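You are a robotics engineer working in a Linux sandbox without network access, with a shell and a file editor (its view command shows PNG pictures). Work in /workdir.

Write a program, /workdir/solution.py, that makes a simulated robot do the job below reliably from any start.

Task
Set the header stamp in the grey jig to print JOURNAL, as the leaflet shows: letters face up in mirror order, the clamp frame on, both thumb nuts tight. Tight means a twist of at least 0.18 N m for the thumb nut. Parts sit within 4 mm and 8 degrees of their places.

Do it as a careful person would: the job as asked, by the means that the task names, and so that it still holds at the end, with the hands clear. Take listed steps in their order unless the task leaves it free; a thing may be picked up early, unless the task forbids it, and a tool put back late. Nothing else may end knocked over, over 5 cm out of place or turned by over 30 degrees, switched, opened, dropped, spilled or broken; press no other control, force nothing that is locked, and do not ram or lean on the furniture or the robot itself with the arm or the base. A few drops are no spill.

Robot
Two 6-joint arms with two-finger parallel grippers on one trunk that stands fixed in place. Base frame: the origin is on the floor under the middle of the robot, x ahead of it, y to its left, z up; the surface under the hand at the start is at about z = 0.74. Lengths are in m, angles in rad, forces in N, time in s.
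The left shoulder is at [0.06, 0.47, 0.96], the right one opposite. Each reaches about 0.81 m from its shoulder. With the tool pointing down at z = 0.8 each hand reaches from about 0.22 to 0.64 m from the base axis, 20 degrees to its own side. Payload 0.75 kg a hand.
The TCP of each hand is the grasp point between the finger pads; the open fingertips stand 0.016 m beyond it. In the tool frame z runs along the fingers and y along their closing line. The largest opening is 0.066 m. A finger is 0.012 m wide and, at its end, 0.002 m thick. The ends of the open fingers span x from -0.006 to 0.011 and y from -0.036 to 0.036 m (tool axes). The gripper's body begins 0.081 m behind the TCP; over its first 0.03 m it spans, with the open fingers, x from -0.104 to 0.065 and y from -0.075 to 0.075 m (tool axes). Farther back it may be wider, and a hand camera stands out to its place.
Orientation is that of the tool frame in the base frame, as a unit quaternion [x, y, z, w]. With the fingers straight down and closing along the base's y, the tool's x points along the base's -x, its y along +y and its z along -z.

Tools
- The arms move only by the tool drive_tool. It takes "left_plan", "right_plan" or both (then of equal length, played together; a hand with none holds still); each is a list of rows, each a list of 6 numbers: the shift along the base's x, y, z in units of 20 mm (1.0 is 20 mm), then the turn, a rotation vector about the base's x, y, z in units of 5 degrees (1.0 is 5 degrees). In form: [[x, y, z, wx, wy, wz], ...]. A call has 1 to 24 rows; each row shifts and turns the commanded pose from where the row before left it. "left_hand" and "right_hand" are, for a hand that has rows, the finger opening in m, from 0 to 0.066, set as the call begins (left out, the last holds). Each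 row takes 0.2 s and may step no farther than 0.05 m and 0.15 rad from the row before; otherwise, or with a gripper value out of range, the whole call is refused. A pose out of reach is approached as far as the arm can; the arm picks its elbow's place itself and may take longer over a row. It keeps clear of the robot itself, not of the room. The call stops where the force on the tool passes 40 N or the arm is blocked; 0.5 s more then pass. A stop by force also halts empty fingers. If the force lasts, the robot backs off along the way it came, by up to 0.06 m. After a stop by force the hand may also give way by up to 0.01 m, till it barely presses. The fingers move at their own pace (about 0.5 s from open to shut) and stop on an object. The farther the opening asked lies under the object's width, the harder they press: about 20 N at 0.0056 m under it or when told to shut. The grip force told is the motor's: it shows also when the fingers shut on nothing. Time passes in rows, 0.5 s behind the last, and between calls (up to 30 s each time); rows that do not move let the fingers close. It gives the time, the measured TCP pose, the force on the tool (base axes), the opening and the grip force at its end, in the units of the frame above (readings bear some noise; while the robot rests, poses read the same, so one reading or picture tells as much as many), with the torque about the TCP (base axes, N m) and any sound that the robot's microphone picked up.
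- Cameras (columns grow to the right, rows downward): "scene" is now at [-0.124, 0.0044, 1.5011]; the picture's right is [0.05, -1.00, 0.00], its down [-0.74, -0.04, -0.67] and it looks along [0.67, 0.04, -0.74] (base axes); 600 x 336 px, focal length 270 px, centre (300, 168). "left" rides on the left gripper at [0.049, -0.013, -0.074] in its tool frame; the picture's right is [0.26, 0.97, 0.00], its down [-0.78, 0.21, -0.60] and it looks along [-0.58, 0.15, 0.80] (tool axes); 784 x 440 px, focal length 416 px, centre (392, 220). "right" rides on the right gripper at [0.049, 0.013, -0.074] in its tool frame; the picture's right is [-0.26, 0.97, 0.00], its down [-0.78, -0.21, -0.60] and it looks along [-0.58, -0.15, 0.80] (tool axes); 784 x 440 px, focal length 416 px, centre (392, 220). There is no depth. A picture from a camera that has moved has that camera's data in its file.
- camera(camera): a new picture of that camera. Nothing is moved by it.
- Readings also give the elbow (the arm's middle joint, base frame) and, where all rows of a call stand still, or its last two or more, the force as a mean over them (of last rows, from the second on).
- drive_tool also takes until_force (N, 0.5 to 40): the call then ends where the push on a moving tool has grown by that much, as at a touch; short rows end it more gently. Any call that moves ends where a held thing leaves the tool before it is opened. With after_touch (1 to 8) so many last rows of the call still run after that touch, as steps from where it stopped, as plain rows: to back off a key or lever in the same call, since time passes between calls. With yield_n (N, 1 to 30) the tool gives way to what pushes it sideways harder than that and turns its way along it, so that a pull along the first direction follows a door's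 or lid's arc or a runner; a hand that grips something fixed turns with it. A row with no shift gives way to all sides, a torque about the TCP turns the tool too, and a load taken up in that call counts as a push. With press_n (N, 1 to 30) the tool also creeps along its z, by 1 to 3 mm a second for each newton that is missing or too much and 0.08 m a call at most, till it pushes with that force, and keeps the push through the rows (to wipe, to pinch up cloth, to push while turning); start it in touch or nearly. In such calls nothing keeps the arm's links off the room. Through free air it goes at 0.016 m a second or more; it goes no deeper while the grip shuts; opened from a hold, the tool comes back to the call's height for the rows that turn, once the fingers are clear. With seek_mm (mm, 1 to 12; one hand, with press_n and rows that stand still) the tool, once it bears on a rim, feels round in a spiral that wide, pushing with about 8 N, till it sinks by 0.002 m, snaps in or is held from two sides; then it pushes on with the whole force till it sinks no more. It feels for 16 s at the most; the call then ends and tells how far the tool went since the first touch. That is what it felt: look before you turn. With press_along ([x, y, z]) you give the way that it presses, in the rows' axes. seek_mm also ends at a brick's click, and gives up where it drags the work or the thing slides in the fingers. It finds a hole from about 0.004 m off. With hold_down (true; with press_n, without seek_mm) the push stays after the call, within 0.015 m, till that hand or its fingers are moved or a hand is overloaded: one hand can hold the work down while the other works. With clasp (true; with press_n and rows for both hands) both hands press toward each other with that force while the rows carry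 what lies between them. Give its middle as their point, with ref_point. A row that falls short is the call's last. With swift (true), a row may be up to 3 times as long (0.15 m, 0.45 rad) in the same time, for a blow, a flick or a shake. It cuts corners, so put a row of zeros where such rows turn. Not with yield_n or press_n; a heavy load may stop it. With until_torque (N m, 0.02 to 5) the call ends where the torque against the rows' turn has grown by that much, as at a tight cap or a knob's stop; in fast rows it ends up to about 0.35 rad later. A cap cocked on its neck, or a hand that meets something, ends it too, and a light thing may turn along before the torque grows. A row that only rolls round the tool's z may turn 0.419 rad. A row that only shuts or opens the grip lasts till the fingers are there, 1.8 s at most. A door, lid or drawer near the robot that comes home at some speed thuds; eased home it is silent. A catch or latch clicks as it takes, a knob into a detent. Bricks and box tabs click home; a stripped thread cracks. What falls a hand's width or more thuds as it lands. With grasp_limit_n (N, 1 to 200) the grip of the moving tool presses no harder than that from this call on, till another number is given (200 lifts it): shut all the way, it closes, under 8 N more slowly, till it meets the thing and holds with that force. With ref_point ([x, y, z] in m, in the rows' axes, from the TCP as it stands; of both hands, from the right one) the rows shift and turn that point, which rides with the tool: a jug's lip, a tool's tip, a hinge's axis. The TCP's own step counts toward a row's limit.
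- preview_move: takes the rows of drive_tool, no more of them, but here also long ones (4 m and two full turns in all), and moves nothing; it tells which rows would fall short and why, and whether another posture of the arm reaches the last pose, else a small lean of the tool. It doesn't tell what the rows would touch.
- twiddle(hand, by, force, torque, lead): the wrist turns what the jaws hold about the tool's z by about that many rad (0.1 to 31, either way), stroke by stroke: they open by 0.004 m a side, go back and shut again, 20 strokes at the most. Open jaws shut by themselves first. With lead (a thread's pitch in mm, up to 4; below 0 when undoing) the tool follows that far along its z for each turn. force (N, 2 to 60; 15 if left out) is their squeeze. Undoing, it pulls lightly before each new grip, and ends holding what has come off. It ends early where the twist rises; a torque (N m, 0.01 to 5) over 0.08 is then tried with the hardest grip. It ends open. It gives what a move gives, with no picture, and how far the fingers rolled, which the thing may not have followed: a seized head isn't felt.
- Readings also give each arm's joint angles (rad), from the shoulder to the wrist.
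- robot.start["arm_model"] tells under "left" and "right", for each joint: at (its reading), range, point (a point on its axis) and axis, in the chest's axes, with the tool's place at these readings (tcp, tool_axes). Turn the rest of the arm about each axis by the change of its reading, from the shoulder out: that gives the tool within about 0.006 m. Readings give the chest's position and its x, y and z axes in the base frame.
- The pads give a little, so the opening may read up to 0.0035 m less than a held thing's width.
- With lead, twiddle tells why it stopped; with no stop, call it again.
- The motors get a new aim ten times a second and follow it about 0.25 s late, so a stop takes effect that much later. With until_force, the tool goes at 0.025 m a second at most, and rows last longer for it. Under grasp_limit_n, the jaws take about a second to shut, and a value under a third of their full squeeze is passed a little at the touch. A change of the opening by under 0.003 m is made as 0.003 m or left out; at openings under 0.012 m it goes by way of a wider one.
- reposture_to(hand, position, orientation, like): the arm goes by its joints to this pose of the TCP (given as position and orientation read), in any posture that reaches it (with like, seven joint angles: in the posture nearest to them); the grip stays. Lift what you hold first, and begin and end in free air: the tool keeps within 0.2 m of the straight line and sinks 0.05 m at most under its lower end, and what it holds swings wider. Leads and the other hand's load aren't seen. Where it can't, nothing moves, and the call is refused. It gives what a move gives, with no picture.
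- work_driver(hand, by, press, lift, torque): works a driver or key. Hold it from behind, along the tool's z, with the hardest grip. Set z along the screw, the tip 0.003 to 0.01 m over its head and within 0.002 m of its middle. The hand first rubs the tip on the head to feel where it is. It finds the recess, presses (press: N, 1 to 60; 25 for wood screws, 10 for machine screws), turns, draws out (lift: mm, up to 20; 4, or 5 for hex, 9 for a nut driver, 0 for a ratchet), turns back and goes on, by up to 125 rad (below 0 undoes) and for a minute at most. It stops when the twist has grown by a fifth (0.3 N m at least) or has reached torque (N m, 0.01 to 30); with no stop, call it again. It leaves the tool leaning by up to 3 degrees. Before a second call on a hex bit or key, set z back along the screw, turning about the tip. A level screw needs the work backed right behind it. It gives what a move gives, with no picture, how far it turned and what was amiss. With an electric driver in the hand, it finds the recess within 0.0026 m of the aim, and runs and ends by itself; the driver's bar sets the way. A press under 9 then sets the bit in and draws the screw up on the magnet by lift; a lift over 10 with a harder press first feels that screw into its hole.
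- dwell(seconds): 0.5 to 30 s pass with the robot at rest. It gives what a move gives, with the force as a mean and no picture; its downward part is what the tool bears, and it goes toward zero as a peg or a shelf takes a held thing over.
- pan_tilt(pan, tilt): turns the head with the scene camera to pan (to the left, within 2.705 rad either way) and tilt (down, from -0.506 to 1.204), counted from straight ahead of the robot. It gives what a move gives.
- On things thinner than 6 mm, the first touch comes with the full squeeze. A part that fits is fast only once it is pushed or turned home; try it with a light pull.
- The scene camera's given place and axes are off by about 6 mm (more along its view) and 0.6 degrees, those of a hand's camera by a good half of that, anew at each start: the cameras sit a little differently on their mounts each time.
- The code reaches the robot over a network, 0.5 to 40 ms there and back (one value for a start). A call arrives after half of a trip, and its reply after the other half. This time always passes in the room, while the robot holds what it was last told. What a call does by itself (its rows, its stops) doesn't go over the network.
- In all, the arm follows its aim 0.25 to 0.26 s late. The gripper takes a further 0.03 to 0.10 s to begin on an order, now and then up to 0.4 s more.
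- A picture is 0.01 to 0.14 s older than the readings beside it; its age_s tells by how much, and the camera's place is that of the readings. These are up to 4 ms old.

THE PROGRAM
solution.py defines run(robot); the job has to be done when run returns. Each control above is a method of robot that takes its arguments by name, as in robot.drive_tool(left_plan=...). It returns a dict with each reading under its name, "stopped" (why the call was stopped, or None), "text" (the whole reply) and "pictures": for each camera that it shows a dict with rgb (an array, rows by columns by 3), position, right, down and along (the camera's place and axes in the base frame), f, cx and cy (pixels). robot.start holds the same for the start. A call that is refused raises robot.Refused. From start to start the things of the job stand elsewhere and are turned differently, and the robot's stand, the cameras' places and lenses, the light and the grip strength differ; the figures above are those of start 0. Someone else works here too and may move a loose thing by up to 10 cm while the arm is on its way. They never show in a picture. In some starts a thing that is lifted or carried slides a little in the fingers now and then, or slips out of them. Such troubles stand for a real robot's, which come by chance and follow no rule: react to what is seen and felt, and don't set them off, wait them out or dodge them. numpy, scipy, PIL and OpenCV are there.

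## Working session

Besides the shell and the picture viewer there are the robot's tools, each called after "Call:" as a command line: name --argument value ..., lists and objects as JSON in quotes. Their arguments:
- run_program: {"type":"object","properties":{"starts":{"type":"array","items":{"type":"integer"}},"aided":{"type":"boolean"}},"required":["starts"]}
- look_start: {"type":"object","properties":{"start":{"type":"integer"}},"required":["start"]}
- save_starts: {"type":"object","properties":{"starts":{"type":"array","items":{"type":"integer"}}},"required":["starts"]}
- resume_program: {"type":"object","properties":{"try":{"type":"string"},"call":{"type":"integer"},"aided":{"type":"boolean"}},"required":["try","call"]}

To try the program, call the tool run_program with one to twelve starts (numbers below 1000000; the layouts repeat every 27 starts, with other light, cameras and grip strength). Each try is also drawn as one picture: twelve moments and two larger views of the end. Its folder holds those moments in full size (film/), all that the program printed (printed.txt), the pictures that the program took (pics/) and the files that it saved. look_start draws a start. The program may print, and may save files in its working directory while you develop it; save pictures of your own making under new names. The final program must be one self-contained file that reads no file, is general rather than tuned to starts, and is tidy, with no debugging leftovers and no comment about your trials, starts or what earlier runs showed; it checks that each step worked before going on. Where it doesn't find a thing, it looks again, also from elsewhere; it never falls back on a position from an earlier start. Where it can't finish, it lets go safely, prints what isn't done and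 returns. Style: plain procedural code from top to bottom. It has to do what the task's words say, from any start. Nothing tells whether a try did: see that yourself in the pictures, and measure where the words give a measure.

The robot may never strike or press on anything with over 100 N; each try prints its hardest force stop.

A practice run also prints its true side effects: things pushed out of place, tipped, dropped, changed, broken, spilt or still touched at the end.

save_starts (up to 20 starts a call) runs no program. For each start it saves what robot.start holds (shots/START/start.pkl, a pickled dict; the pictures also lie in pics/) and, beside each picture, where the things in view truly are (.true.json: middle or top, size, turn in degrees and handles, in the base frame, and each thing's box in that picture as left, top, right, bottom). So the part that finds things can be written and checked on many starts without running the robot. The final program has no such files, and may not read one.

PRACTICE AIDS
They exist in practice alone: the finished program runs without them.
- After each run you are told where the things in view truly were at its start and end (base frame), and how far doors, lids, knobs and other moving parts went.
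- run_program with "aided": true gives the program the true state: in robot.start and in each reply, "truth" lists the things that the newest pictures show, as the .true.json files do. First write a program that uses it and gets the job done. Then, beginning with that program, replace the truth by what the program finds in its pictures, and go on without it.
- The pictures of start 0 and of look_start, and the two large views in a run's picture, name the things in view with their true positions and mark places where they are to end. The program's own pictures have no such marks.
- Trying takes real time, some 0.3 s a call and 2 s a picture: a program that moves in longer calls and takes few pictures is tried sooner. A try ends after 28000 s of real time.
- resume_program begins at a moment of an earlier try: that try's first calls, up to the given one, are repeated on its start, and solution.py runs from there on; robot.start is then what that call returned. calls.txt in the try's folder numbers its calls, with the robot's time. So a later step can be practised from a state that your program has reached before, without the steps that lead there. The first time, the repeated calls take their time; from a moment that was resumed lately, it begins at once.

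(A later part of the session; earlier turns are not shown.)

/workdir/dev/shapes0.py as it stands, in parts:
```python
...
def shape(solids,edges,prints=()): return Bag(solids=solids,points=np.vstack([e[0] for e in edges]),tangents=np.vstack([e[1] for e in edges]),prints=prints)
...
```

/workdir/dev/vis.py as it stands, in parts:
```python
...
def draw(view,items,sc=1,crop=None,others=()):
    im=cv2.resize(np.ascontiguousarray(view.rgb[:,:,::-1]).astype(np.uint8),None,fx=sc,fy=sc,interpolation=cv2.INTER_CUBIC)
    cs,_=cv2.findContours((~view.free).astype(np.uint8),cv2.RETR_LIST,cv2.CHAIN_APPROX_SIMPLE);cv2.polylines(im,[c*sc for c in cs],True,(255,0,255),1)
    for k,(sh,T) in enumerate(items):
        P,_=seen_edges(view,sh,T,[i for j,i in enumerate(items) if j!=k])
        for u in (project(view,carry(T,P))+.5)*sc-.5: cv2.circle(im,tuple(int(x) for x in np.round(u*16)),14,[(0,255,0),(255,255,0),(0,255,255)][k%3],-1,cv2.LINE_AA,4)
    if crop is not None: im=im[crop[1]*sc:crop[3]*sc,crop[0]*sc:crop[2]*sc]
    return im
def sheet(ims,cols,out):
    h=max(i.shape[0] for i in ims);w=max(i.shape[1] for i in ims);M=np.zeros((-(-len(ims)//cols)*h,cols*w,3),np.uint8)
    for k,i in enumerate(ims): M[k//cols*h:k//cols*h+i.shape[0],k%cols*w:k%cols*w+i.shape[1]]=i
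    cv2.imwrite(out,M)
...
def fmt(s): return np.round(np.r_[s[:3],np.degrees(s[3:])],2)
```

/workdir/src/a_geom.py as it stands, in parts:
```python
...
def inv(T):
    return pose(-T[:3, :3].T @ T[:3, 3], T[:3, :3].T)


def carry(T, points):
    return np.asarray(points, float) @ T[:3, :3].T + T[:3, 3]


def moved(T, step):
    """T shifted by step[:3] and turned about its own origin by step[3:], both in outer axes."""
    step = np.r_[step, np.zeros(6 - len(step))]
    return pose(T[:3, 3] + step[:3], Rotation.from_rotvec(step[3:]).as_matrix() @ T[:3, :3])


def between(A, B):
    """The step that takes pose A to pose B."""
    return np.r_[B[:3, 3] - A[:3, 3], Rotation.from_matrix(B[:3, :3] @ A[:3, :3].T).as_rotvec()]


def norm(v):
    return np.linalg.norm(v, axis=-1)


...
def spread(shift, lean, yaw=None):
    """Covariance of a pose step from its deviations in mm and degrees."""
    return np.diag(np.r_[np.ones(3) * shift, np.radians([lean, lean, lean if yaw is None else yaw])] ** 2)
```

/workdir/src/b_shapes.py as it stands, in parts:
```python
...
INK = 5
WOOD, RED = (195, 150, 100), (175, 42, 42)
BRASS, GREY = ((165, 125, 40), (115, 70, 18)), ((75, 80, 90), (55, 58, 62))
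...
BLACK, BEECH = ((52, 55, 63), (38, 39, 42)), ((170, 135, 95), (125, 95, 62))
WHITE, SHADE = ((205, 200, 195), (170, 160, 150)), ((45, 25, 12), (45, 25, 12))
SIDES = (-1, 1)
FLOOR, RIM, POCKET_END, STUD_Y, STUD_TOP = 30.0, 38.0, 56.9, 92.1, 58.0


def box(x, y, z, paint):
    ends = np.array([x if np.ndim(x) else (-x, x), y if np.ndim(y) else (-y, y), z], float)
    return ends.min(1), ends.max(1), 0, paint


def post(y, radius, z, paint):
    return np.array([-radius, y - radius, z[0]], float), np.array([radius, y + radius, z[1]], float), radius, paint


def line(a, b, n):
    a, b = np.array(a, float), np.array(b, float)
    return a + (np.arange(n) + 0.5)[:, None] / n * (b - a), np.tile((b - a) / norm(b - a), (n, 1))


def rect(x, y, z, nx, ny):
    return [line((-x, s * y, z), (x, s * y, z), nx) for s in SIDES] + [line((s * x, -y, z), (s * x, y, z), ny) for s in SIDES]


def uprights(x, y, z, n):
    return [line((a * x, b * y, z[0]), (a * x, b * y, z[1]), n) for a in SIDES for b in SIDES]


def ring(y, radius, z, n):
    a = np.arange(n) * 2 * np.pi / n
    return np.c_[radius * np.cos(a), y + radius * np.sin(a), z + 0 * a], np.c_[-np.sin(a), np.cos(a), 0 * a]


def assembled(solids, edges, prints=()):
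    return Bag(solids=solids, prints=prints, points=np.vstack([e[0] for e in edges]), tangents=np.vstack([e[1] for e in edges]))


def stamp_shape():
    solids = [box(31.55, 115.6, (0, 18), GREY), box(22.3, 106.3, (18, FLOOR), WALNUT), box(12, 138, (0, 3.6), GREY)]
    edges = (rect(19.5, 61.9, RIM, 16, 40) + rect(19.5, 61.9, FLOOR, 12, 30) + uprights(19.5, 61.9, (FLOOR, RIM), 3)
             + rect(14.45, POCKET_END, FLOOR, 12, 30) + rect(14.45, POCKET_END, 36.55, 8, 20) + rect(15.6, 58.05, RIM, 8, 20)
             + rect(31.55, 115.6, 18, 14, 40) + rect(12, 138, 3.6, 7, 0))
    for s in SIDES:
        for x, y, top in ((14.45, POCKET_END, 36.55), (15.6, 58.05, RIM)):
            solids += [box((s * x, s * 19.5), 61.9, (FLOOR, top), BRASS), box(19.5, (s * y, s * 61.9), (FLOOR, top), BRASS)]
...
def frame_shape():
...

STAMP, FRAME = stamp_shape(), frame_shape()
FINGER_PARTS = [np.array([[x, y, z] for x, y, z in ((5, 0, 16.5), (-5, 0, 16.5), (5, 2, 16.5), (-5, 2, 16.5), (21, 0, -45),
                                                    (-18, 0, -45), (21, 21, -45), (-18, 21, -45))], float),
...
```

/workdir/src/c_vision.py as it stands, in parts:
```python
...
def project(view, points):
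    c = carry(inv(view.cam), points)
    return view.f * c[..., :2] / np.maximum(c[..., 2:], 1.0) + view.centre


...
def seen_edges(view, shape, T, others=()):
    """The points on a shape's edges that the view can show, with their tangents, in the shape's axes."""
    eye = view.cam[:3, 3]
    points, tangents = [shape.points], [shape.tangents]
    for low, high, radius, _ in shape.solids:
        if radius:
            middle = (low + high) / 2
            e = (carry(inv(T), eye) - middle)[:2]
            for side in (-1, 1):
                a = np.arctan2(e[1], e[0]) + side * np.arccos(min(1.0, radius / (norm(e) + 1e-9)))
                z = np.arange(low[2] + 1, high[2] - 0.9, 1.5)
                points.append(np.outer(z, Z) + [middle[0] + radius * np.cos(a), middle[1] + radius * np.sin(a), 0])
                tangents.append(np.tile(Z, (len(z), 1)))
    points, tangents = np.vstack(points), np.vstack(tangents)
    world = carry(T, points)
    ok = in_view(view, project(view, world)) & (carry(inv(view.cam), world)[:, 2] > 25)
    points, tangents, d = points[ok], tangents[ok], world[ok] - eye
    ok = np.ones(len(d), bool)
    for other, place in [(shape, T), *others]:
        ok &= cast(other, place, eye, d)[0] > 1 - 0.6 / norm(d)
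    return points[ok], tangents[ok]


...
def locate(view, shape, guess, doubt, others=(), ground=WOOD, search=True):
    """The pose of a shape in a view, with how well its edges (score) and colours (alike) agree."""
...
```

View /workdir/v/a.png

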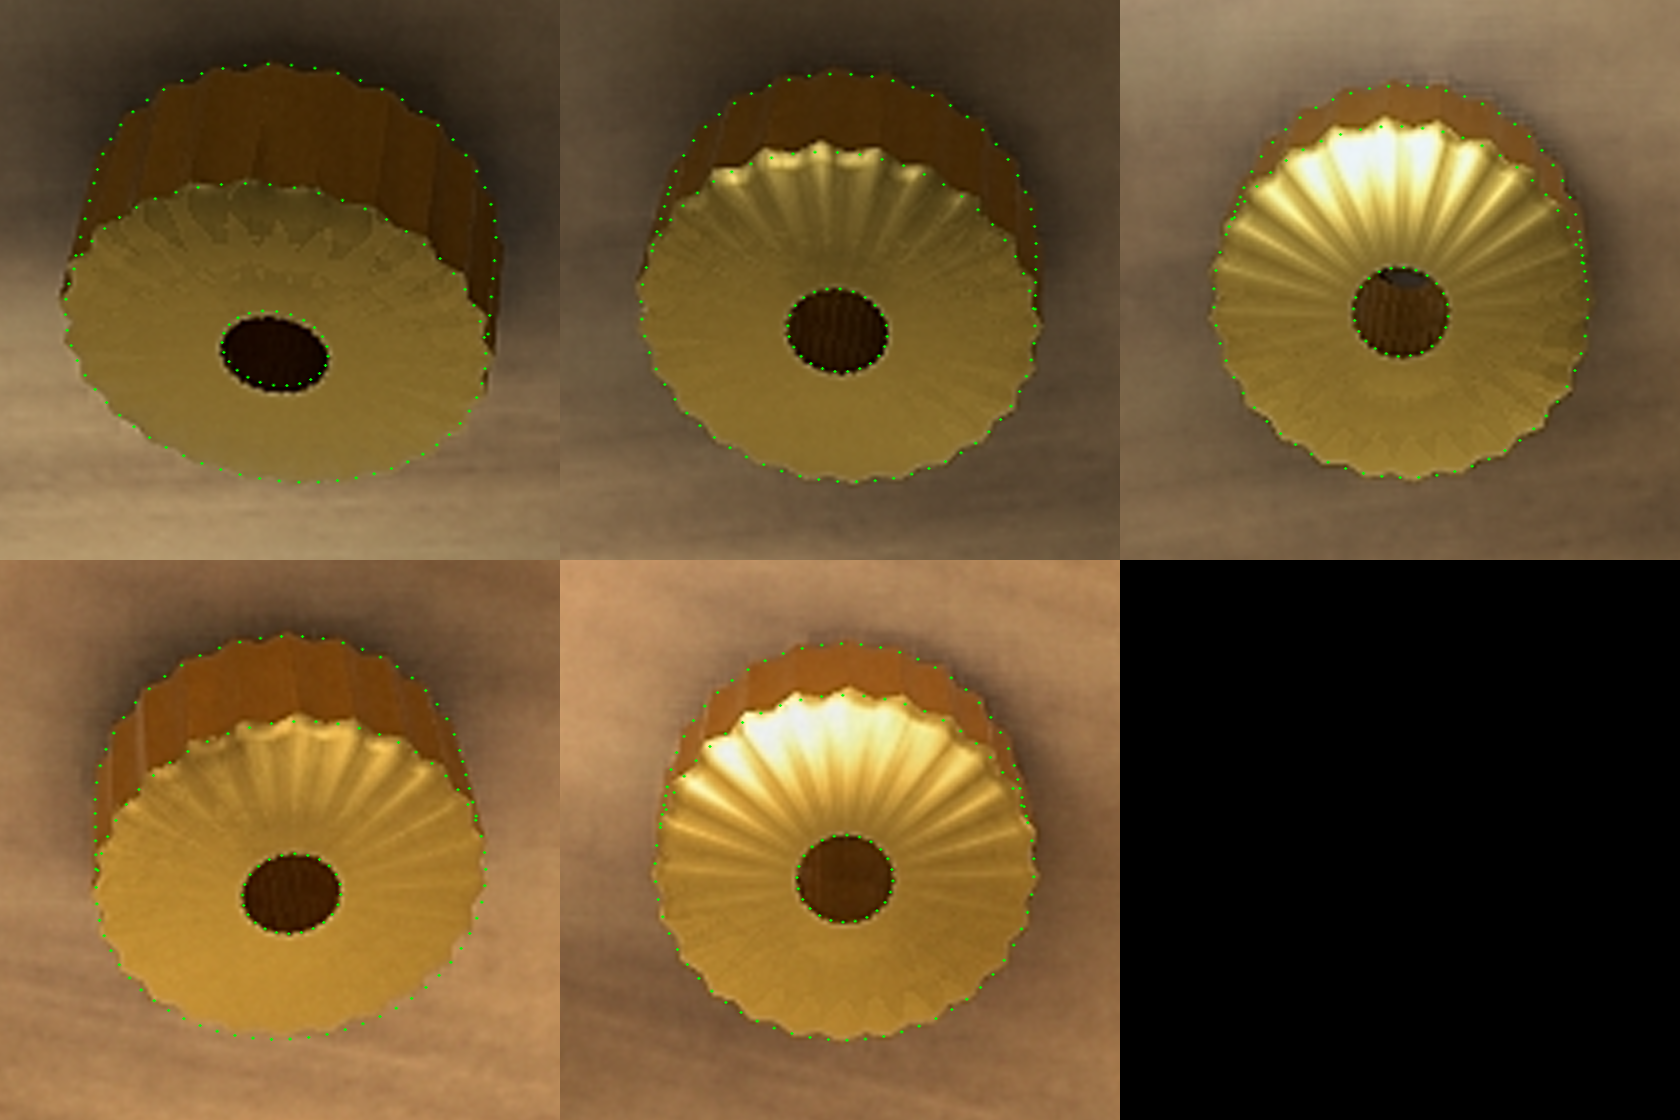

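```bash
cd /workdir; python3 - <<'EOF'
s=open('src/b_shapes.py').read()
s=s.replace('''FLOOR, RIM, POCKET_END, STUD_Y, STUD_TOP = 30.0, 38.0, 56.9, 92.1, 58.0
''','''FLOOR, RIM, POCKET_END, STUD_Y, STUD_TOP, FRAME_TOP = 30.0, 38.0, 56.9, 92.1, 58.0, 46.0
WORD = "JOURNAL"
WIDTH = {"J": 12.0, "O": 17.9, "U": 16.4, "R": 15.9, "N": 16.8, "A": 17.5, "L": 13.8}
ROUND = np.c_[np.cos(np.arange(20) * np.pi / 10), np.sin(np.arange(20) * np.pi / 10)]
GLYPHS = {  # anticlockwise outlines, clockwise holes; x is the letter's up
    "J": [[(7.9, 0), (7.9, 4.4), (-3.6, 4.4), (-5.3, 4), (-6.7, 2.8), (-7.6, 0.6), (-7.9, -1.5), (-7.8, -3.6), (-5.5, -4.3),
           (-5.5, -2), (-5.1, -0.7), (-3.9, 0)]],
    "O": [ROUND * (8.05, 7.55), ROUND * (4.8, -4.4)],
    "U": [[(8, 6.8), (-2, 6.8), (-4.3, 6.3), (-6.3, 4.9), (-7.6, 2.7), (-8.1, 0), (-7.6, -2.7), (-6.3, -4.9), (-4.3, -6.3),
           (-2, -6.8), (8, -6.8), (8, -3.5), (-2.2, -3.5), (-3.7, -2.9), (-4.6, -1.5), (-4.85, 0), (-4.6, 1.5), (-3.7, 2.9),
           (-2.2, 3.5), (8, 3.5)]],
    "R": [[(8, -6.55), (8, -2), (7.7, 0), (6.7, 1.8), (5, 2.9), (3, 3.2), (1.1, 2.8), (-0.7, 1.5), (-8, 6.55), (-8, 2.75),
           (-3, -0.6), (-1.7, -2.3), (-1.7, -2.95), (-8, -2.95), (-8, -6.55)],
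          [(4.9, -2.95), (1.6, -2.95), (2.1, -0.5), (3.4, -0.1), (4.6, -1.1)]],
    "N": [[(8, 7), (-8, 7), (-8, 4.35), (2.1, -3.9), (-8, -3.9), (-8, -7), (8, -7), (8, -4.35), (-2.1, 3.9), (8, 3.9)]],
    "A": [[(8, 1), (-8, 7.3), (-8, 4.15), (-3.7, 2.45), (-3.7, -2.45), (-8, -4.15), (-8, -7.3), (8, -1)],
          [(2.5, 0), (-0.5, -1.15), (-0.5, 1.15)]],
    "L": [[(8, -5.55), (8, -1.9), (-4.9, -1.9), (-4.9, 5.5), (-8, 5.5), (-8, -5.55)]],
}
''')
s=s.replace('''def assembled(solids, edges, prints=()):
    return Bag(solids=solids, prints=prints, points=np.vstack([e[0] for e in edges]), tangents=np.vstack([e[1] for e in edges]))
''','''def assembled(solids, edges, prints=()):
    """An edge is its points and tangents, and maybe the one side from which it shows."""
    return Bag(solids=solids, prints=prints, points=np.vstack([e[0] for e in edges]), tangents=np.vstack([e[1] for e in edges]),
               facing=np.vstack([e[2] if len(e) > 2 else 0 * e[1] for e in edges]))


def inked(outlines):
    ink = np.zeros((20 * INK, 20 * INK), np.uint8)
    cv2.fillPoly(ink, [np.round(16 * INK * (np.array(o) + 10)).astype(np.int32) for o in outlines], 1, shift=4)
    return ink
''')
s=s.replace('''STAMP, FRAME = stamp_shape(), frame_shape()
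''','''def letter_shape(letter):
    half = WIDTH[letter] / 2
    solids = [box(14, half, (0, 7.5), BEECH), box(10, half, (7.5, 30.5), BEECH), box(9.75, half - 0.2, (30.5, 31), WHITE)]
    edges = (rect(14, half, 0, 10, 6) + rect(14, half, 7.5, 0, 6) + uprights(14, half, (0, 7.5), 3)
             + uprights(9.95, half, (7.5, 30.5), 8) + rect(9.75, half - 0.2, 31, 12, 10)
             + [line((a * 10, b * half, 7.5), (a * 14, b * half, 7.5), 2) for a in SIDES for b in SIDES])
    for outline in map(np.array, GLYPHS[letter]):
        for a, b in zip(outline, np.roll(outline, -1, 0)):
            for z, side in ((31, 1), (33, -1)):
                points, tangents = line((*a, z), (*b, z), max(1, int(norm(b - a) / 1.3)))
                edges.append((points, tangents, side * np.cross(tangents, Z)))
    ink = inked(GLYPHS[letter])
    return assembled(solids, edges, [(33, ink, RED), (32, ink, (110, 25, 25))])


def nut_shape():
    return assembled([post(0, 12.6, (4, 13), BRASS), post(0, 7, (0, 4), BRASS)],
                     [ring(0, 12.6, 13, 72), ring(0, 12.6, 4, 48), ring(0, 3.2, 13, 36)],
                     [(13.05, inked([3.2 * ROUND]), SHADE[0])])


STAMP, FRAME, NUT = stamp_shape(), frame_shape(), nut_shape()
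LETTERS = {letter: letter_shape(letter) for letter in WORD}
''')
open('src/b_shapes.py','w').write(s)
s=open('src/c_vision.py').read()
s=s.replace('''    points, tangents = [shape.points], [shape.tangents]
''','''    shown = ((carry(inv(T), eye) - shape.points) * shape.facing).sum(1) >= 0
    points, tangents = [shape.points[shown]], [shape.tangents[shown]]
''')
open('src/c_vision.py','w').write(s)
EOF
cat > /tmp/m5.py <<'EOF'
for f in ('src/a_geom.py','src/b_kin.py','src/b_shapes.py','src/c_vision.py','dev/vis.py'): exec(open(f).read())
D,views=pickle.load(open('/tmp/let.pkl','rb'))
for k in WORD: print(k,[round(cv2.contourArea(np.array(o,np.float32),True),1) for o in GLYPHS[k]])
ims=[]
for v in views:
    f=locate(v,LETTERS[v.n],moved(np.eye(4),[1,1,0,0,0,.03]),spread(2,1,3),ground=None)
    print(v.n,fmt(between(np.eye(4),f.pose)),round(f.score,2),round(f.alike,2),f.count)
    c=project(v,[0,0,18.]).astype(int);c=np.clip(c,62,[784-62,440-62]);ims.append(draw(v,[(LETTERS[v.n],f.pose)],3,(c[0]-62,c[1]-62,c[0]+62,c[1]+62)))
sheet(ims[:15],5,'v/a.png')
EOF
python3 /tmp/m5.py; cat /tmp/tab2.py; python3 /tmp/tab2.py
```

```text
J [74.2]
O [187.8, -65.3]
U [114.4]
R [132.4, -7.2]
N [140.7]
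A [104.4, -3.4]
L [81.3]
N [ 0.06 -0.03 -0.1   0.02 -0.13  0.31] 0.9 0.88 159
N [ 0.03  0.08  0.05  0.11 -0.08  0.22] 0.93 0.91 122
A [ 0.07 -0.03 -0.06  0.05 -0.13  0.24] 0.93 0.88 137
A [ 0.11  0.14 -0.3   0.25 -0.25 -0.01] 0.97 0.92 93
L [ 0.04  0.01  0.01  0.09 -0.05  0.29] 0.91 0.88 122
L [ 0.05  0.07 -0.21  0.17 -0.16 -0.02] 0.92 0.92 115
O [ 0.02  0.03 -0.08 -0.02  0.02  0.22] 0.9 0.9 136
O [ 0.09  0.02  0.58 -0.03 -0.43 -0.07] 0.96 0.93 96
U [ 0.08  0.05 -0.09 -0.02 -0.14 -0.01] 0.88 0.87 142
U [ 0.08  0.07  0.2   0.1  -0.24  0.2 ] 0.96 0.92 99
R [ 0.04  0.05 -0.19 -0.13  0.05  0.28] 0.84 0.88 141
R [ 0.07  0.04  0.45 -0.02 -0.29 -0.06] 0.92 0.91 102
J [-0.17  0.18  0.68 -0.26  0.02  0.15] 0.79 0.9 123
J [-0.08  0.38  0.69  0.83  0.13  1.42] 0.87 0.9 104
O [-0.    0.06 -0.1   0.02  0.07  0.32] 0.87 0.89 136
O [ 0.04  0.03 -0.03  0.07 -0.08 -0.15] 0.88 0.91 117
U [ 0.11  0.2  -0.57 -0.11 -0.08 -0.15] 0.89 0.85 139
U [ 0.05  0.01  0.2  -0.04 -0.12  0.1 ] 0.86 0.91 115
R [ 0.05  0.19 -0.59 -0.21  0.13  0.68] 0.87 0.85 140
R [-0.03  0.01 -0.05  0.07  0.12  0.08] 0.87 0.91 130
import json,glob,pickle
lay={}
for s in range(27):
    T={}
    for f in glob.glob(f'shots/{s}/pics/*.true.json'):
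        for t in json.load(open(f))['things']: T[(t['name'],tuple(t['centre']))]=t
    lay[s]=list(T.values())
    g=lambda n:[(round(t['centre'][0]*1000),round(t['centre'][1]*1000),int(t['yaw'])) for t in T.values() if n in t['name']]
    print(s,'S',[x[:2] for x in g('stamp block')],'F',g('clamp frame'),'N',[x[:2] for x in g('thumb nut')],'Lf',g('stamp leaflet'),'T',g('teal'),g('blue'),[(t['name'][:14],)+tuple(round(c*1000) for c in t['centre'][:2]) for t in T.values() if not any(k in t['name'] for k in ('letter','stamp','frame','nut','tray'))])
pickle.dump(lay,open('/tmp/lay.pkl','wb'))
print([t for s in lay for t in lay[s] if 'leaflet' in t['name']][:3])
0 S [(465, -30)] F [(584, -6, -90)] N [(606, 240), (385, -163)] Lf [] T [(412, 171, -86)] [(426, -267, -95)] []
1 S [(465, 20)] F [(551, 5, -98)] N [(638, -131)] Lf [] T [(524, 277, -97)] [(401, -247, -103)] []
2 S [(515, -30)] F [(615, -20, -79)] N [(662, 248), (435, -70)] Lf [] T [(539, 244, -71)] [(542, -304, -105)] []
3 S [(465, 70)] F [(555, 76, -94)] N [(629, 72), (366, 13)] Lf [(773, -25, -91)] T [(352, 318, -105)] [(523, -146, -85)] [('fountain pen c', 428, -420)]
4 S [(465, 20)] F [(570, 20, -90)] N [(386, 69), (670, -172)] Lf [] T [(413, 253, -104)] [(439, -220, -75)] [('fountain pen c', 428, -470)]
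5 S [(465, 120)] F [(555, 113, -91)] N [(374, 92), (618, -62)] Lf [] T [(372, 349, -70)] [(489, -158, -94)] []
6 S [(465, 20)] F [(544, 40, -89)] N [(650, 261)] Lf [] T [(481, 297, -94)] [(502, -202, -83)] []
7 S [(465, 20)] F [(565, -5, -90)] N [(610, 214), (549, -287)] Lf [] T [(376, 272, -104)] [(402, -208, -91)] []
8 S [(465, 20)] F [(554, 11, -88)] N [(346, 71), (390, -20)] Lf [(751, 12, -101)] T [(388, 279, -112)] [(412, -220, -82)] []
9 S [(515, -30)] F [(610, -23, -83)] N [(647, 208), (697, -153)] Lf [] T [(521, 212, -80)] [(501, -271, -87)] []
10 S [(465, 20)] F [(596, 9, -101)] N [(597, 194), (259, -90)] Lf [] T [(452, 219, -91)] [(573, -209, -88)] []
11 S [(465, 120)] F [(556, 113, -101)] N [(552, 395), (616, -50)] Lf [] T [(386, 348, -116)] [(424, -152, -76)] []
12 S [(465, 20)] F [(591, -2, -106)] N [(687, 184), (246, -146)] Lf [] T [(462, 228, -74)] [(492, -256, -119)] []
13 S [(465, 20)] F [(595, 35, -88)] N [(617, -168), (613, -268)] Lf [] T [(430, 280, -95)] [(417, -184, -105)] [('fountain pen c', 428, -470)]
14 S [(515, 20)] F [(613, -6, -88)] N [(588, 264), (680, 147)] Lf [] T [(443, 241, -62)] [(440, -213, -59)] []
15 S [(465, 20)] F [(612, 27, -105)] N [(572, 247)] Lf [] T [(452, 266, -90)] [(463, -196, -102)] []
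16 S [(465, -80)] F [(543, -61, -91)] N [(559, 115), (609, -140)] Lf [] T [(368, 159, -61)] [(449, -341, -113)] []
17 S [(465, -30)] F [(570, -31, -103)] N [(295, -307)] Lf [] T [(520, 225, -59)] [(441, -251, -84)] []
18 S [(465, -30)] F [(575, -8, -88)] N [(344, 93), (300, -65)] Lf [] T [(518, 243, -127)] [(511, -297, -100)] []
19 S [(465, 20)] F [(563, 35, -85)] N [(672, 271), (641, 54)] Lf [] T [(487, 297, -73)] [(356, -205, -95)] []
20 S [] F [(593, 27, -90)] N [(390, 149)] Lf [] T [(545, 289, -95)] [] [('fountain pen c', 478, -560), ('nib section', 535, -560), ('fountain pen c', 478, -515), ('marble pen sta', 525, -740), ('nib holder', 505, -515), ('fountain pen c', 478, -470)]
21 S [(465, -80)] F [(558, -64, -81)] N [(555, 300), (652, -279)] Lf [] T [(360, 135, -86)] [(502, -343, -73)] []
22 S [(465, -80)] F [(586, -110, -116)] N [(549, 125), (359, -227)] Lf [] T [(397, 185, -83)] [(536, -341, -74)] []
23 S [(465, -30)] F [(565, -42, -101)] N [(433, 350), (382, -273)] Lf [] T [(499, 209, -71)] [(516, -259, -97)] []
24 S [(465, 20)] F [(570, 0, -95)] N [(351, -40), (464, -135)] Lf [] T [(446, 242, -72)] [(577, -217, -93)] []
25 S [(465, 20)] F [(556, 15, -89)] N [(716, 250), (619, -267)] Lf [(731, -15, -93)] T [(384, 278, -52)] [(414, -252, -97)] []
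26 S [(465, -180)] F [(567, -193, -98)] N [(655, -290), (579, -376)] Lf [] T [(364, 74, -86)] [(436, -424, -85)] []
[{'name': 'header stamp leaflet', 'centre': [0.773, -0.025, 0.873], 'size': [0.42, 0.193, 0.265], 'yaw': -91.0, 'tilt': 0, 'foot_top_z': [0.74, 1.005], 'box': [0, 237, 287, 440]}, {'name': 'header stamp leaflet', 'centre': [0.751, 0.012, 0.873], 'size': [0.42, 0.193, 0.265], 'yaw': -101.0, 'tilt': 0, 'foot_top_z': [0.74, 1.005], 'box': [0, 200, 192, 440]}, {'name': 'header stamp leaflet', 'centre': [0.731, -0.015, 0.873], 'size': [0.42, 0.193, 0.265], 'yaw': -93.0, 'tilt': 0, 'foot_top_z': [0.74, 1.005], 'box': [0, 221, 233, 440]}]
```

```bash
cd /workdir; ls runs/006_start15/pics/*.png | sed -n '4,40p' | tr '\n' ' '; python3 - <<'EOF'
import pickle
L=pickle.load(open('runs/006_start15/log.pkl','rb'))
import cv2,numpy as np
P=[e for e in L if e['tag']=='pic' and e['what']=='stamp']
ims=[P[8]['pic']['rgb'],P[7]['pic']['rgb'],P[13+8]['pic']['rgb'],P[13+2]['pic']['rgb']]
cv2.imwrite('v/a.png',np.vstack([np.hstack(ims[:2]),np.hstack(ims[2:])])[:,:,::-1])
r=[e for e in L if e['tag']!='pic'][5]['r'];print(r.keys());print(r['text'])
EOF
```

```text
runs/006_start15/pics/005_left.png runs/006_start15/pics/026_left.png runs/006_start15/pics/047_left.png runs/006_start15/pics/068_left.png runs/006_start15/pics/089_left.png runs/006_start15/pics/093_left.png runs/006_start15/pics/095_left.png runs/006_start15/pics/098_left.png runs/006_start15/pics/100_left.png runs/006_start15/pics/103_left.png runs/006_start15/pics/105_left.png runs/006_start15/pics/109_left.png runs/006_start15/pics/113_left.png runs/006_start15/pics/117_left.png runs/006_start15/pics/119_left.png runs/006_start15/pics/122_left.png runs/006_start15/pics/124_left.png runs/006_start15/pics/127_left.png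 runs/006_start15/pics/129_left.png runs/006_start15/pics/133_left.png runs/006_start15/pics/137_left.png runs/006_start15/pics/141_left.png runs/006_start15/pics/146_right.png runs/006_start15/pics/166_right.png runs/006_start15/pics/186_right.png runs/006_start15/pics/205_right.png runs/006_start15/pics/225_right.png runs/006_start15/pics/228_right.png runs/006_start15/pics/231_right.png runs/006_start15/pics/233_right.png runs/006_start15/pics/235_right.png runs/006_start15/pics/237_right.png runs/006_start15/pics/239_right.png runs/006_start15/pics/243_right.png runs/006_start15/pics/246_right.png runs/006_start15/pics/250_right.png runs/006_start15/pics/252_right.png dict_keys(['stopped', 'text', 't', 'left_position', 'left_orientation', 'left_ft_force', 'left_wrist_torque', 'left_finger_gap', 'left_grasp_force', 'left_joint angles', 'left_elbow', 'right_position', 'right_orientation', 'right_ft_force', 'right_wrist_torque', 'right_finger_gap', 'right_grasp_force', 'right_joint angles', 'right_elbow', "left joints allow a turn about the tool's z of", 'chest position', 'chest axes', 'head pan, tilt', 'truth', 'pictures'])
t: 9.7
left_position: [0.4651, 0.0402, 0.85]
left_orientation: [0.698, 0.695, -0.123, 0.121]
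left_ft_force: [14.2, -12.6, -3.4]
left_wrist_torque: [0.21, 0.13, -0.09]
left_finger_gap: 0.0659
left_grasp_force: 0.0
left_joint angles: [0.728, 0.801, 0.0, 1.068, 0.298, 1.058, -0.967]
left_elbow: [0.2519, 0.299, 1.1261]
right_position: [0.2989, -0.3794, 0.9759]
right_orientation: [-0.001, 1.0, -0.004, -0.008]
right_ft_force: [5.2, 2.2, 0.2]
right_wrist_torque: [-0.02, 0.08, -0.03]
right_finger_gap: 0.0659
right_grasp_force: 0.0
right_joint angles: [0.363, -0.286, 0.0, 2.159, -0.002, 1.288, 0.361]
right_elbow: [0.0339, -0.4802, 1.265]
left joints allow a turn about the tool's z of: [2.094, -4.014]
chest position: [-0.0001, -0.0001, 0.96]
chest axes: [[1.0, 0.0, 0.0], [0.0, 1.0, 0.0], [0.0, 0.0, 1.0]]
head pan, tilt: [0.119, 0.764]
```

View /workdir/v/a.png

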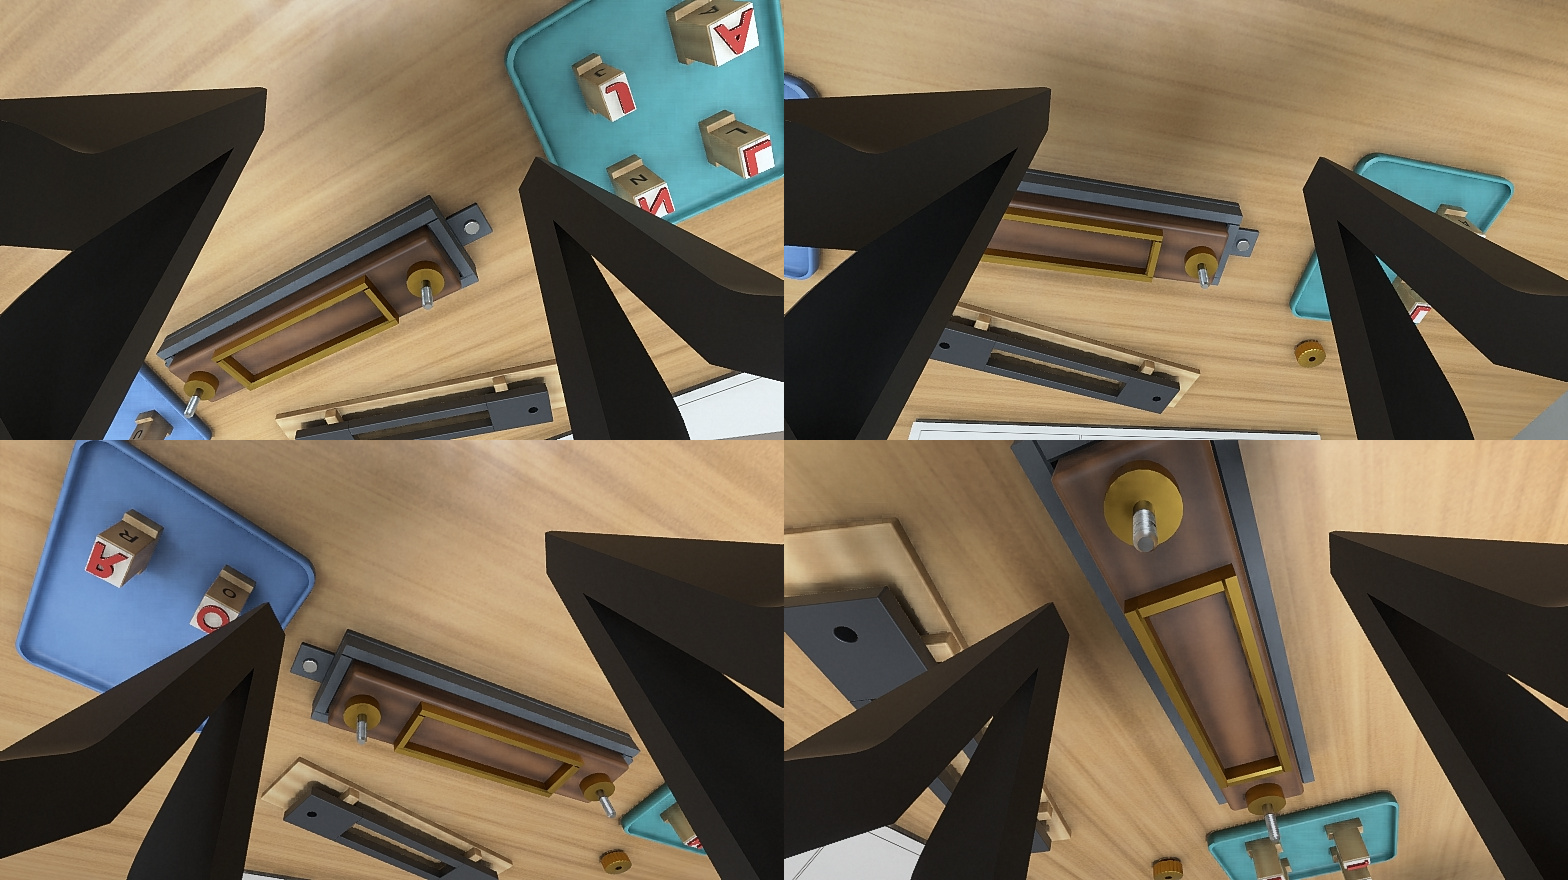

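```bash
cd /workdir; python3 - <<'EOF'
import pickle
s=pickle.load(open('shots/0/start.pkl','rb'))
for j in s['arm_model']['left']['joints'] if 'joints' in s['arm_model']['left'] else s['arm_model']['left']: print(j)
print(s.keys())
import numpy as np
for k in range(27):
    s=pickle.load(open(f'shots/{k}/start.pkl','rb'));print(k,np.round(s['left_position'],2),np.round(s['right_position'],2),s['head pan, tilt'],np.round(s['left_orientation'],1),np.round(s['right_joint angles'],1)) if k%3==0 else 0
EOF
cat dev/e3.py | head -60; ls runs/006_start15 runs/006_start15/film
```

```text
at
range
point
axis
slides
tcp
tool_axes
dict_keys(['stopped', 'text', 't', 'left_position', 'left_orientation', 'left_ft_force', 'left_wrist_torque', 'left_finger_gap', 'left_grasp_force', 'left_joint angles', 'left_elbow', 'right_position', 'right_orientation', 'right_ft_force', 'right_wrist_torque', 'right_finger_gap', 'right_grasp_force', 'right_joint angles', 'right_elbow', 'chest position', 'chest axes', 'head pan, tilt', 'pictures', 'arm_model'])
0 [0.33 0.25 1.06] [ 0.28 -0.08  1.06] [0.054, 0.831] [ 0.  1.  0. -0.] [1.1 0.3 0.  1.2 0.  1.7 1.1]
3 [0.33 0.26 1.09] [ 0.35 -0.04  0.96] [0.099, 0.988] [ 0.  1.  0. -0.] [1.  0.6 0.  1.  0.  1.6 1. ]
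6 [0.43 0.37 1.01] [ 0.35 -0.04  0.96] [0.379, 0.827] [ 0.  1.  0. -0.] [1.  0.6 0.  1.  0.  1.6 1. ]
9 [0.36 0.22 1.04] [ 0.28 -0.06  1.06] [-0.223, 0.923] [ 0.  1.  0. -0.] [1.1 0.4 0.  1.  0.  1.7 1.1]
12 [0.45 0.35 1.  ] [ 0.28 -0.07  1.07] [-0.017, 1.009] [ 0.  1.  0. -0.] [1.1 0.4 0.  1.  0.  1.8 1.1]
15 [0.44 0.35 1.  ] [ 0.34 -0.07  0.98] [0.119, 0.764] [ 0.  1.  0. -0.] [1.  0.5 0.  1.1 0.  1.5 0.9]
18 [0.35 0.23 1.08] [ 0.28 -0.07  1.06] [0.187, 0.977] [ 0.  1.  0. -0.] [1.1 0.4 0.  1.1 0.  1.7 1.1]
21 [0.35 0.23 1.02] [ 0.33 -0.12  1.  ] [0.138, 0.929] [ 0.  1.  0. -0.] [0.9 0.3 0.  1.4 0.  1.5 0.9]
24 [0.31 0.18 1.08] [ 0.35 -0.07  0.99] [0.042, 0.89] [ 0.  1.  0. -0.] [1.  0.5 0.  1.1 0.  1.6 0.9]
import pickle
DOWN=turn(Y,180)
LOG=[]
PLAY=np.array([.004,.018,.010,.004,.007,.004])
def reading(arm,r):
    arm.tool=pose(np.array(r[arm.name+'_position'])*1000,Rotation.from_quat(r[arm.name+'_orientation']).as_matrix());arm.q=joints(arm,arm.tool);arm.last=r
def send(robot,arm,poses,tag,**kw):
    rows=[];a=arm.command
    for T in poses:
        s=between(a,T);rows.append(list(s[:3]/20)+list(np.degrees(s[3:])/5));a=T
    c0,q0=joints(arm,arm.command),arm.q
    while rows:
        r=robot.drive_tool(**{arm.name+'_plan':rows[:24]},**kw);rows=rows[24:]
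    arm.command=a;reading(arm,r);c=joints(arm,a)
    arm.lead=np.clip(arm.lead+(c-c0)-(arm.q-q0),-PLAY,PLAY)
    LOG.append(dict(tag=tag,h=arm.name,c=c,q=arm.q,r=r,n=len(poses)))
    if 'reach' in r['text'] or r['stopped']: print(tag,r['stopped'],[l for l in r['text'].split('\n') if 'reach' in l])
def travel(robot,arm,T,**kw):
    c0=joints(arm,arm.command);c1=joints(arm,T);s=between(arm.command,T)
    if c1[1]>1.17 or abs(c1[5])>2.95: print('skip',np.round(c1,2));return False
    n=int(max(2,np.ceil(norm(s[:3])/30),np.ceil((np.abs(c1-c0)[[0,3,4,5]].sum()+abs((c1-c0)[1:3].sum()))/.13)))
    send(robot,arm,[forward(arm,c0+(c1-c0)*k/n) for k in range(1,n+1)],'travel',**kw);return True
def nudge(robot,arm,T,hold=0):
    dq=joints(arm,T)-arm.q;c=joints(arm,arm.command)
    want=np.where(np.abs(dq)>np.array([.0005,.0006,.001,.0015,.0015,.003]),np.sign(dq)*PLAY-arm.lead+dq,0)
    send(robot,arm,[forward(arm,c+want)]*(1+hold),'nudge');LOG[-1]['goal']=T
    return between(T,arm.tool)
def snap(robot,arm,tag):
    r=robot.camera(camera=arm.name);LOG.append(dict(tag='pic',what=tag,h=arm.name,pic=r['pictures'][arm.name],tool=arm.tool,q=arm.q,r=arm.last))
def run(robot):
    rng=np.random.default_rng(0);np.set_printoptions(precision=2,suppress=True)
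    arms={}
    th=robot.start['truth'];sx,sy=[t for t in th if t['name']=='header stamp block'][0]['centre'][:2];sx*=1000;sy*=1000
    for h,s in SHOULDER_SIDE.items():
        arm=arms[h]=Bag(name=h,shoulder=np.array([60,470*s,960.]),lead=np.zeros(6));reading(arm,robot.start)
        print(arm.q,robot.start[h+'_joint angles'])
        T=pose((300,380*s,980),DOWN)
        r=robot.reposture_to(hand=h,position=list(T[:3,3]/1000),orientation=[0,1,0,0]);reading(arm,r);arm.command=T;print(between(T,arm.tool)*[1,1,1,57,57,57])
        LOG.append(dict(tag='rep',h=h,c=joints(arm,T),q=arm.q,r=r))
    for h,s in SHOULDER_SIDE.items():
        arm=arms[h]
        for p,lx,ly,yaw in [((0,20,850),20,0,90),((0,20,850),20,0,-90),((0,80,840),5,0,90),((0,80,840),5,0,-90),((0,0,830),32,0,90),((0,0,830),32,0,-90),((-40,30,880),10,0,0),((-130,30,930),0,0,0),((-110,130,900),0,0,45),((-10,130,860),0,0,90),((-20,10,850),15,-20,0),((0,50,850),15,0,160),((-150,0,870),0,-20,0)]:
            T=pose((sx+p[0],sy+s*p[1],p[2]),turn(Y,ly)@turn(X,-s*lx)@turn(Z,-s*yaw)@DOWN)
            if not travel(robot,arm,T): continue
            snap(robot,arm,'stamp')
            if abs(yaw)==90 and p[1] in (20,80):
                for k in range(5):
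                    G=moved(T,np.r_[rng.normal(0,2.5,2),-4*k,rng.normal(0,.008,3)])
                    print(h,p,yaw,[np.round(norm(nudge(robot,arm,G,k%2)[:3]),1).item() for i in range(3)])
        ls=[t for t in th if t['name']=='letter block' and (t['centre'][1]*1000-sy)*s>0]
        for t in ls:
            c=np.array(t['centre'])*1000
            for yaw,lean,off in ((-90*s,0,0),(0,25,0)):
                T=pose((c[0],c[1],800 if lean else 805),turn(Z,t['yaw']+90+yaw)@turn(Y,lean)@DOWN)
                if travel(robot,arm,moved(T,[0,0,15])): snap(robot,arm,t)
        for t in [t for t in th if t['name']=='thumb nut' and (t['centre'][1]*1000-sy)*s>0][:1]:
            c=np.array(t['centre'])*1000;az=np.degrees(np.arctan2(c[1]-470*s,c[0]-60))
            for lean in (-30,-15,0):
                if travel(robot,arm,pose((c[0],c[1],820),turn(Z,az)@turn(Y,lean)@DOWN)) and travel(robot,arm,pose((c[0],c[1],780),turn(Z,az)@turn(Y,lean)@DOWN)):
                    snap(robot,arm,t);travel(robot,arm,moved(arm.command,[0,0,40]))
runs/006_start15:
calls.txt
film
film.png
log.pkl
pics
printed.txt
solution.py

runs/006_start15/film:
00_0s.png
01_18s.png
02_36s.png
03_63s.png
04_81s.png
05_101s.png
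06_128s.png
07_155s.png
08_183s.png
09_230s.png
10_275s.png
11_317s.png
```

```bash
cd /workdir; python3 - <<'EOF'
import pickle,numpy as np
s=pickle.load(open('shots/0/start.pkl','rb'))
print(s['arm_model']['left']['range'])
for f in ('src/a_geom.py','src/b_kin.py'): exec(open(f).read())
np.set_printoptions(precision=1,suppress=True,linewidth=200)
for run in ('006_start15','006_start17'):
  L=pickle.load(open(f'runs/{run}/log.pkl','rb'))
  for h in ('left','right'):
    E=[e for e in L if e['h']==h and e['tag']=='travel']
    d=np.array([(e['c']-e['q'])*1e3 for e in E]);print(run,h,len(E))
    for j in range(6): print('   ',j,np.percentile(d[:,j],[5,25,40,60,75,95]))
EOF
```

```text
[[-3.05433, 3.05433], [-1.81514, 1.22173], [0.0, 0.0], [0.03491, 3.10669], [-3.05433, 3.05433], [-1.8326, 2.19911], [-3.05433, 3.05433]]
006_start15 left 29
    0 [-6.4 -5.3 -4.9 -3.3 -2.1 -0.8]
    1 [-41.2 -36.7 -23.6 -13.4  -9.1  -6.4]
    2 [-12.5  -6.1  -1.2   1.5   8.5  11.3]
    3 [-5.2 -0.7  0.4  1.9  2.9  7.7]
    4 [-16.2  -9.2  -5.5   0.1   2.1   5.8]
    5 [-13.2  -4.7  -3.6  -1.7   0.3   4.7]
006_start15 right 20
    0 [-6.2 -3.2 -2.9 -1.7  0.7  2.4]
    1 [-33.1 -29.5 -28.6  -9.8  -4.2  -0.3]
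    2 [-29.8 -25.5 -17.  -12.1  -8.3  -4. ]
    3 [-4.7 -2.   0.   2.2  3.   3.7]
    4 [-1.1  0.6  2.2  6.7  9.4 13. ]
    5 [-11.1  -7.9  -6.2  -0.3   2.6   6.8]
006_start17 left 21
    0 [-2.8 -1.7 -0.6  0.3  1.1  4.5]
    1 [-44.7 -41.6 -26.  -19.1 -16.1 -11.9]
    2 [-11.9  -1.6   2.4   5.2   7.   15.8]
    3 [-7.5 -2.5 -2.1 -0.1  1.1  4.1]
    4 [-13.9  -6.6  -5.3  -1.6   0.3   6.8]
    5 [-10.   -1.    0.8   5.3   7.7  11. ]
006_start17 right 26
    0 [-5.3 -2.4 -1.5 -0.9  0.   1.4]
    1 [-39.2 -29.9 -23.  -14.3 -10.   -1.8]
    2 [-22.1 -11.8  -6.8  -2.6   3.1   4.7]
    3 [-4.7 -0.1  1.   2.9  5.6 11.9]
    4 [-6.1 -0.6 -0.   1.7  7.  14.3]
    5 [-19.4 -10.5  -7.9  -3.4  -0.4   4.1]
```

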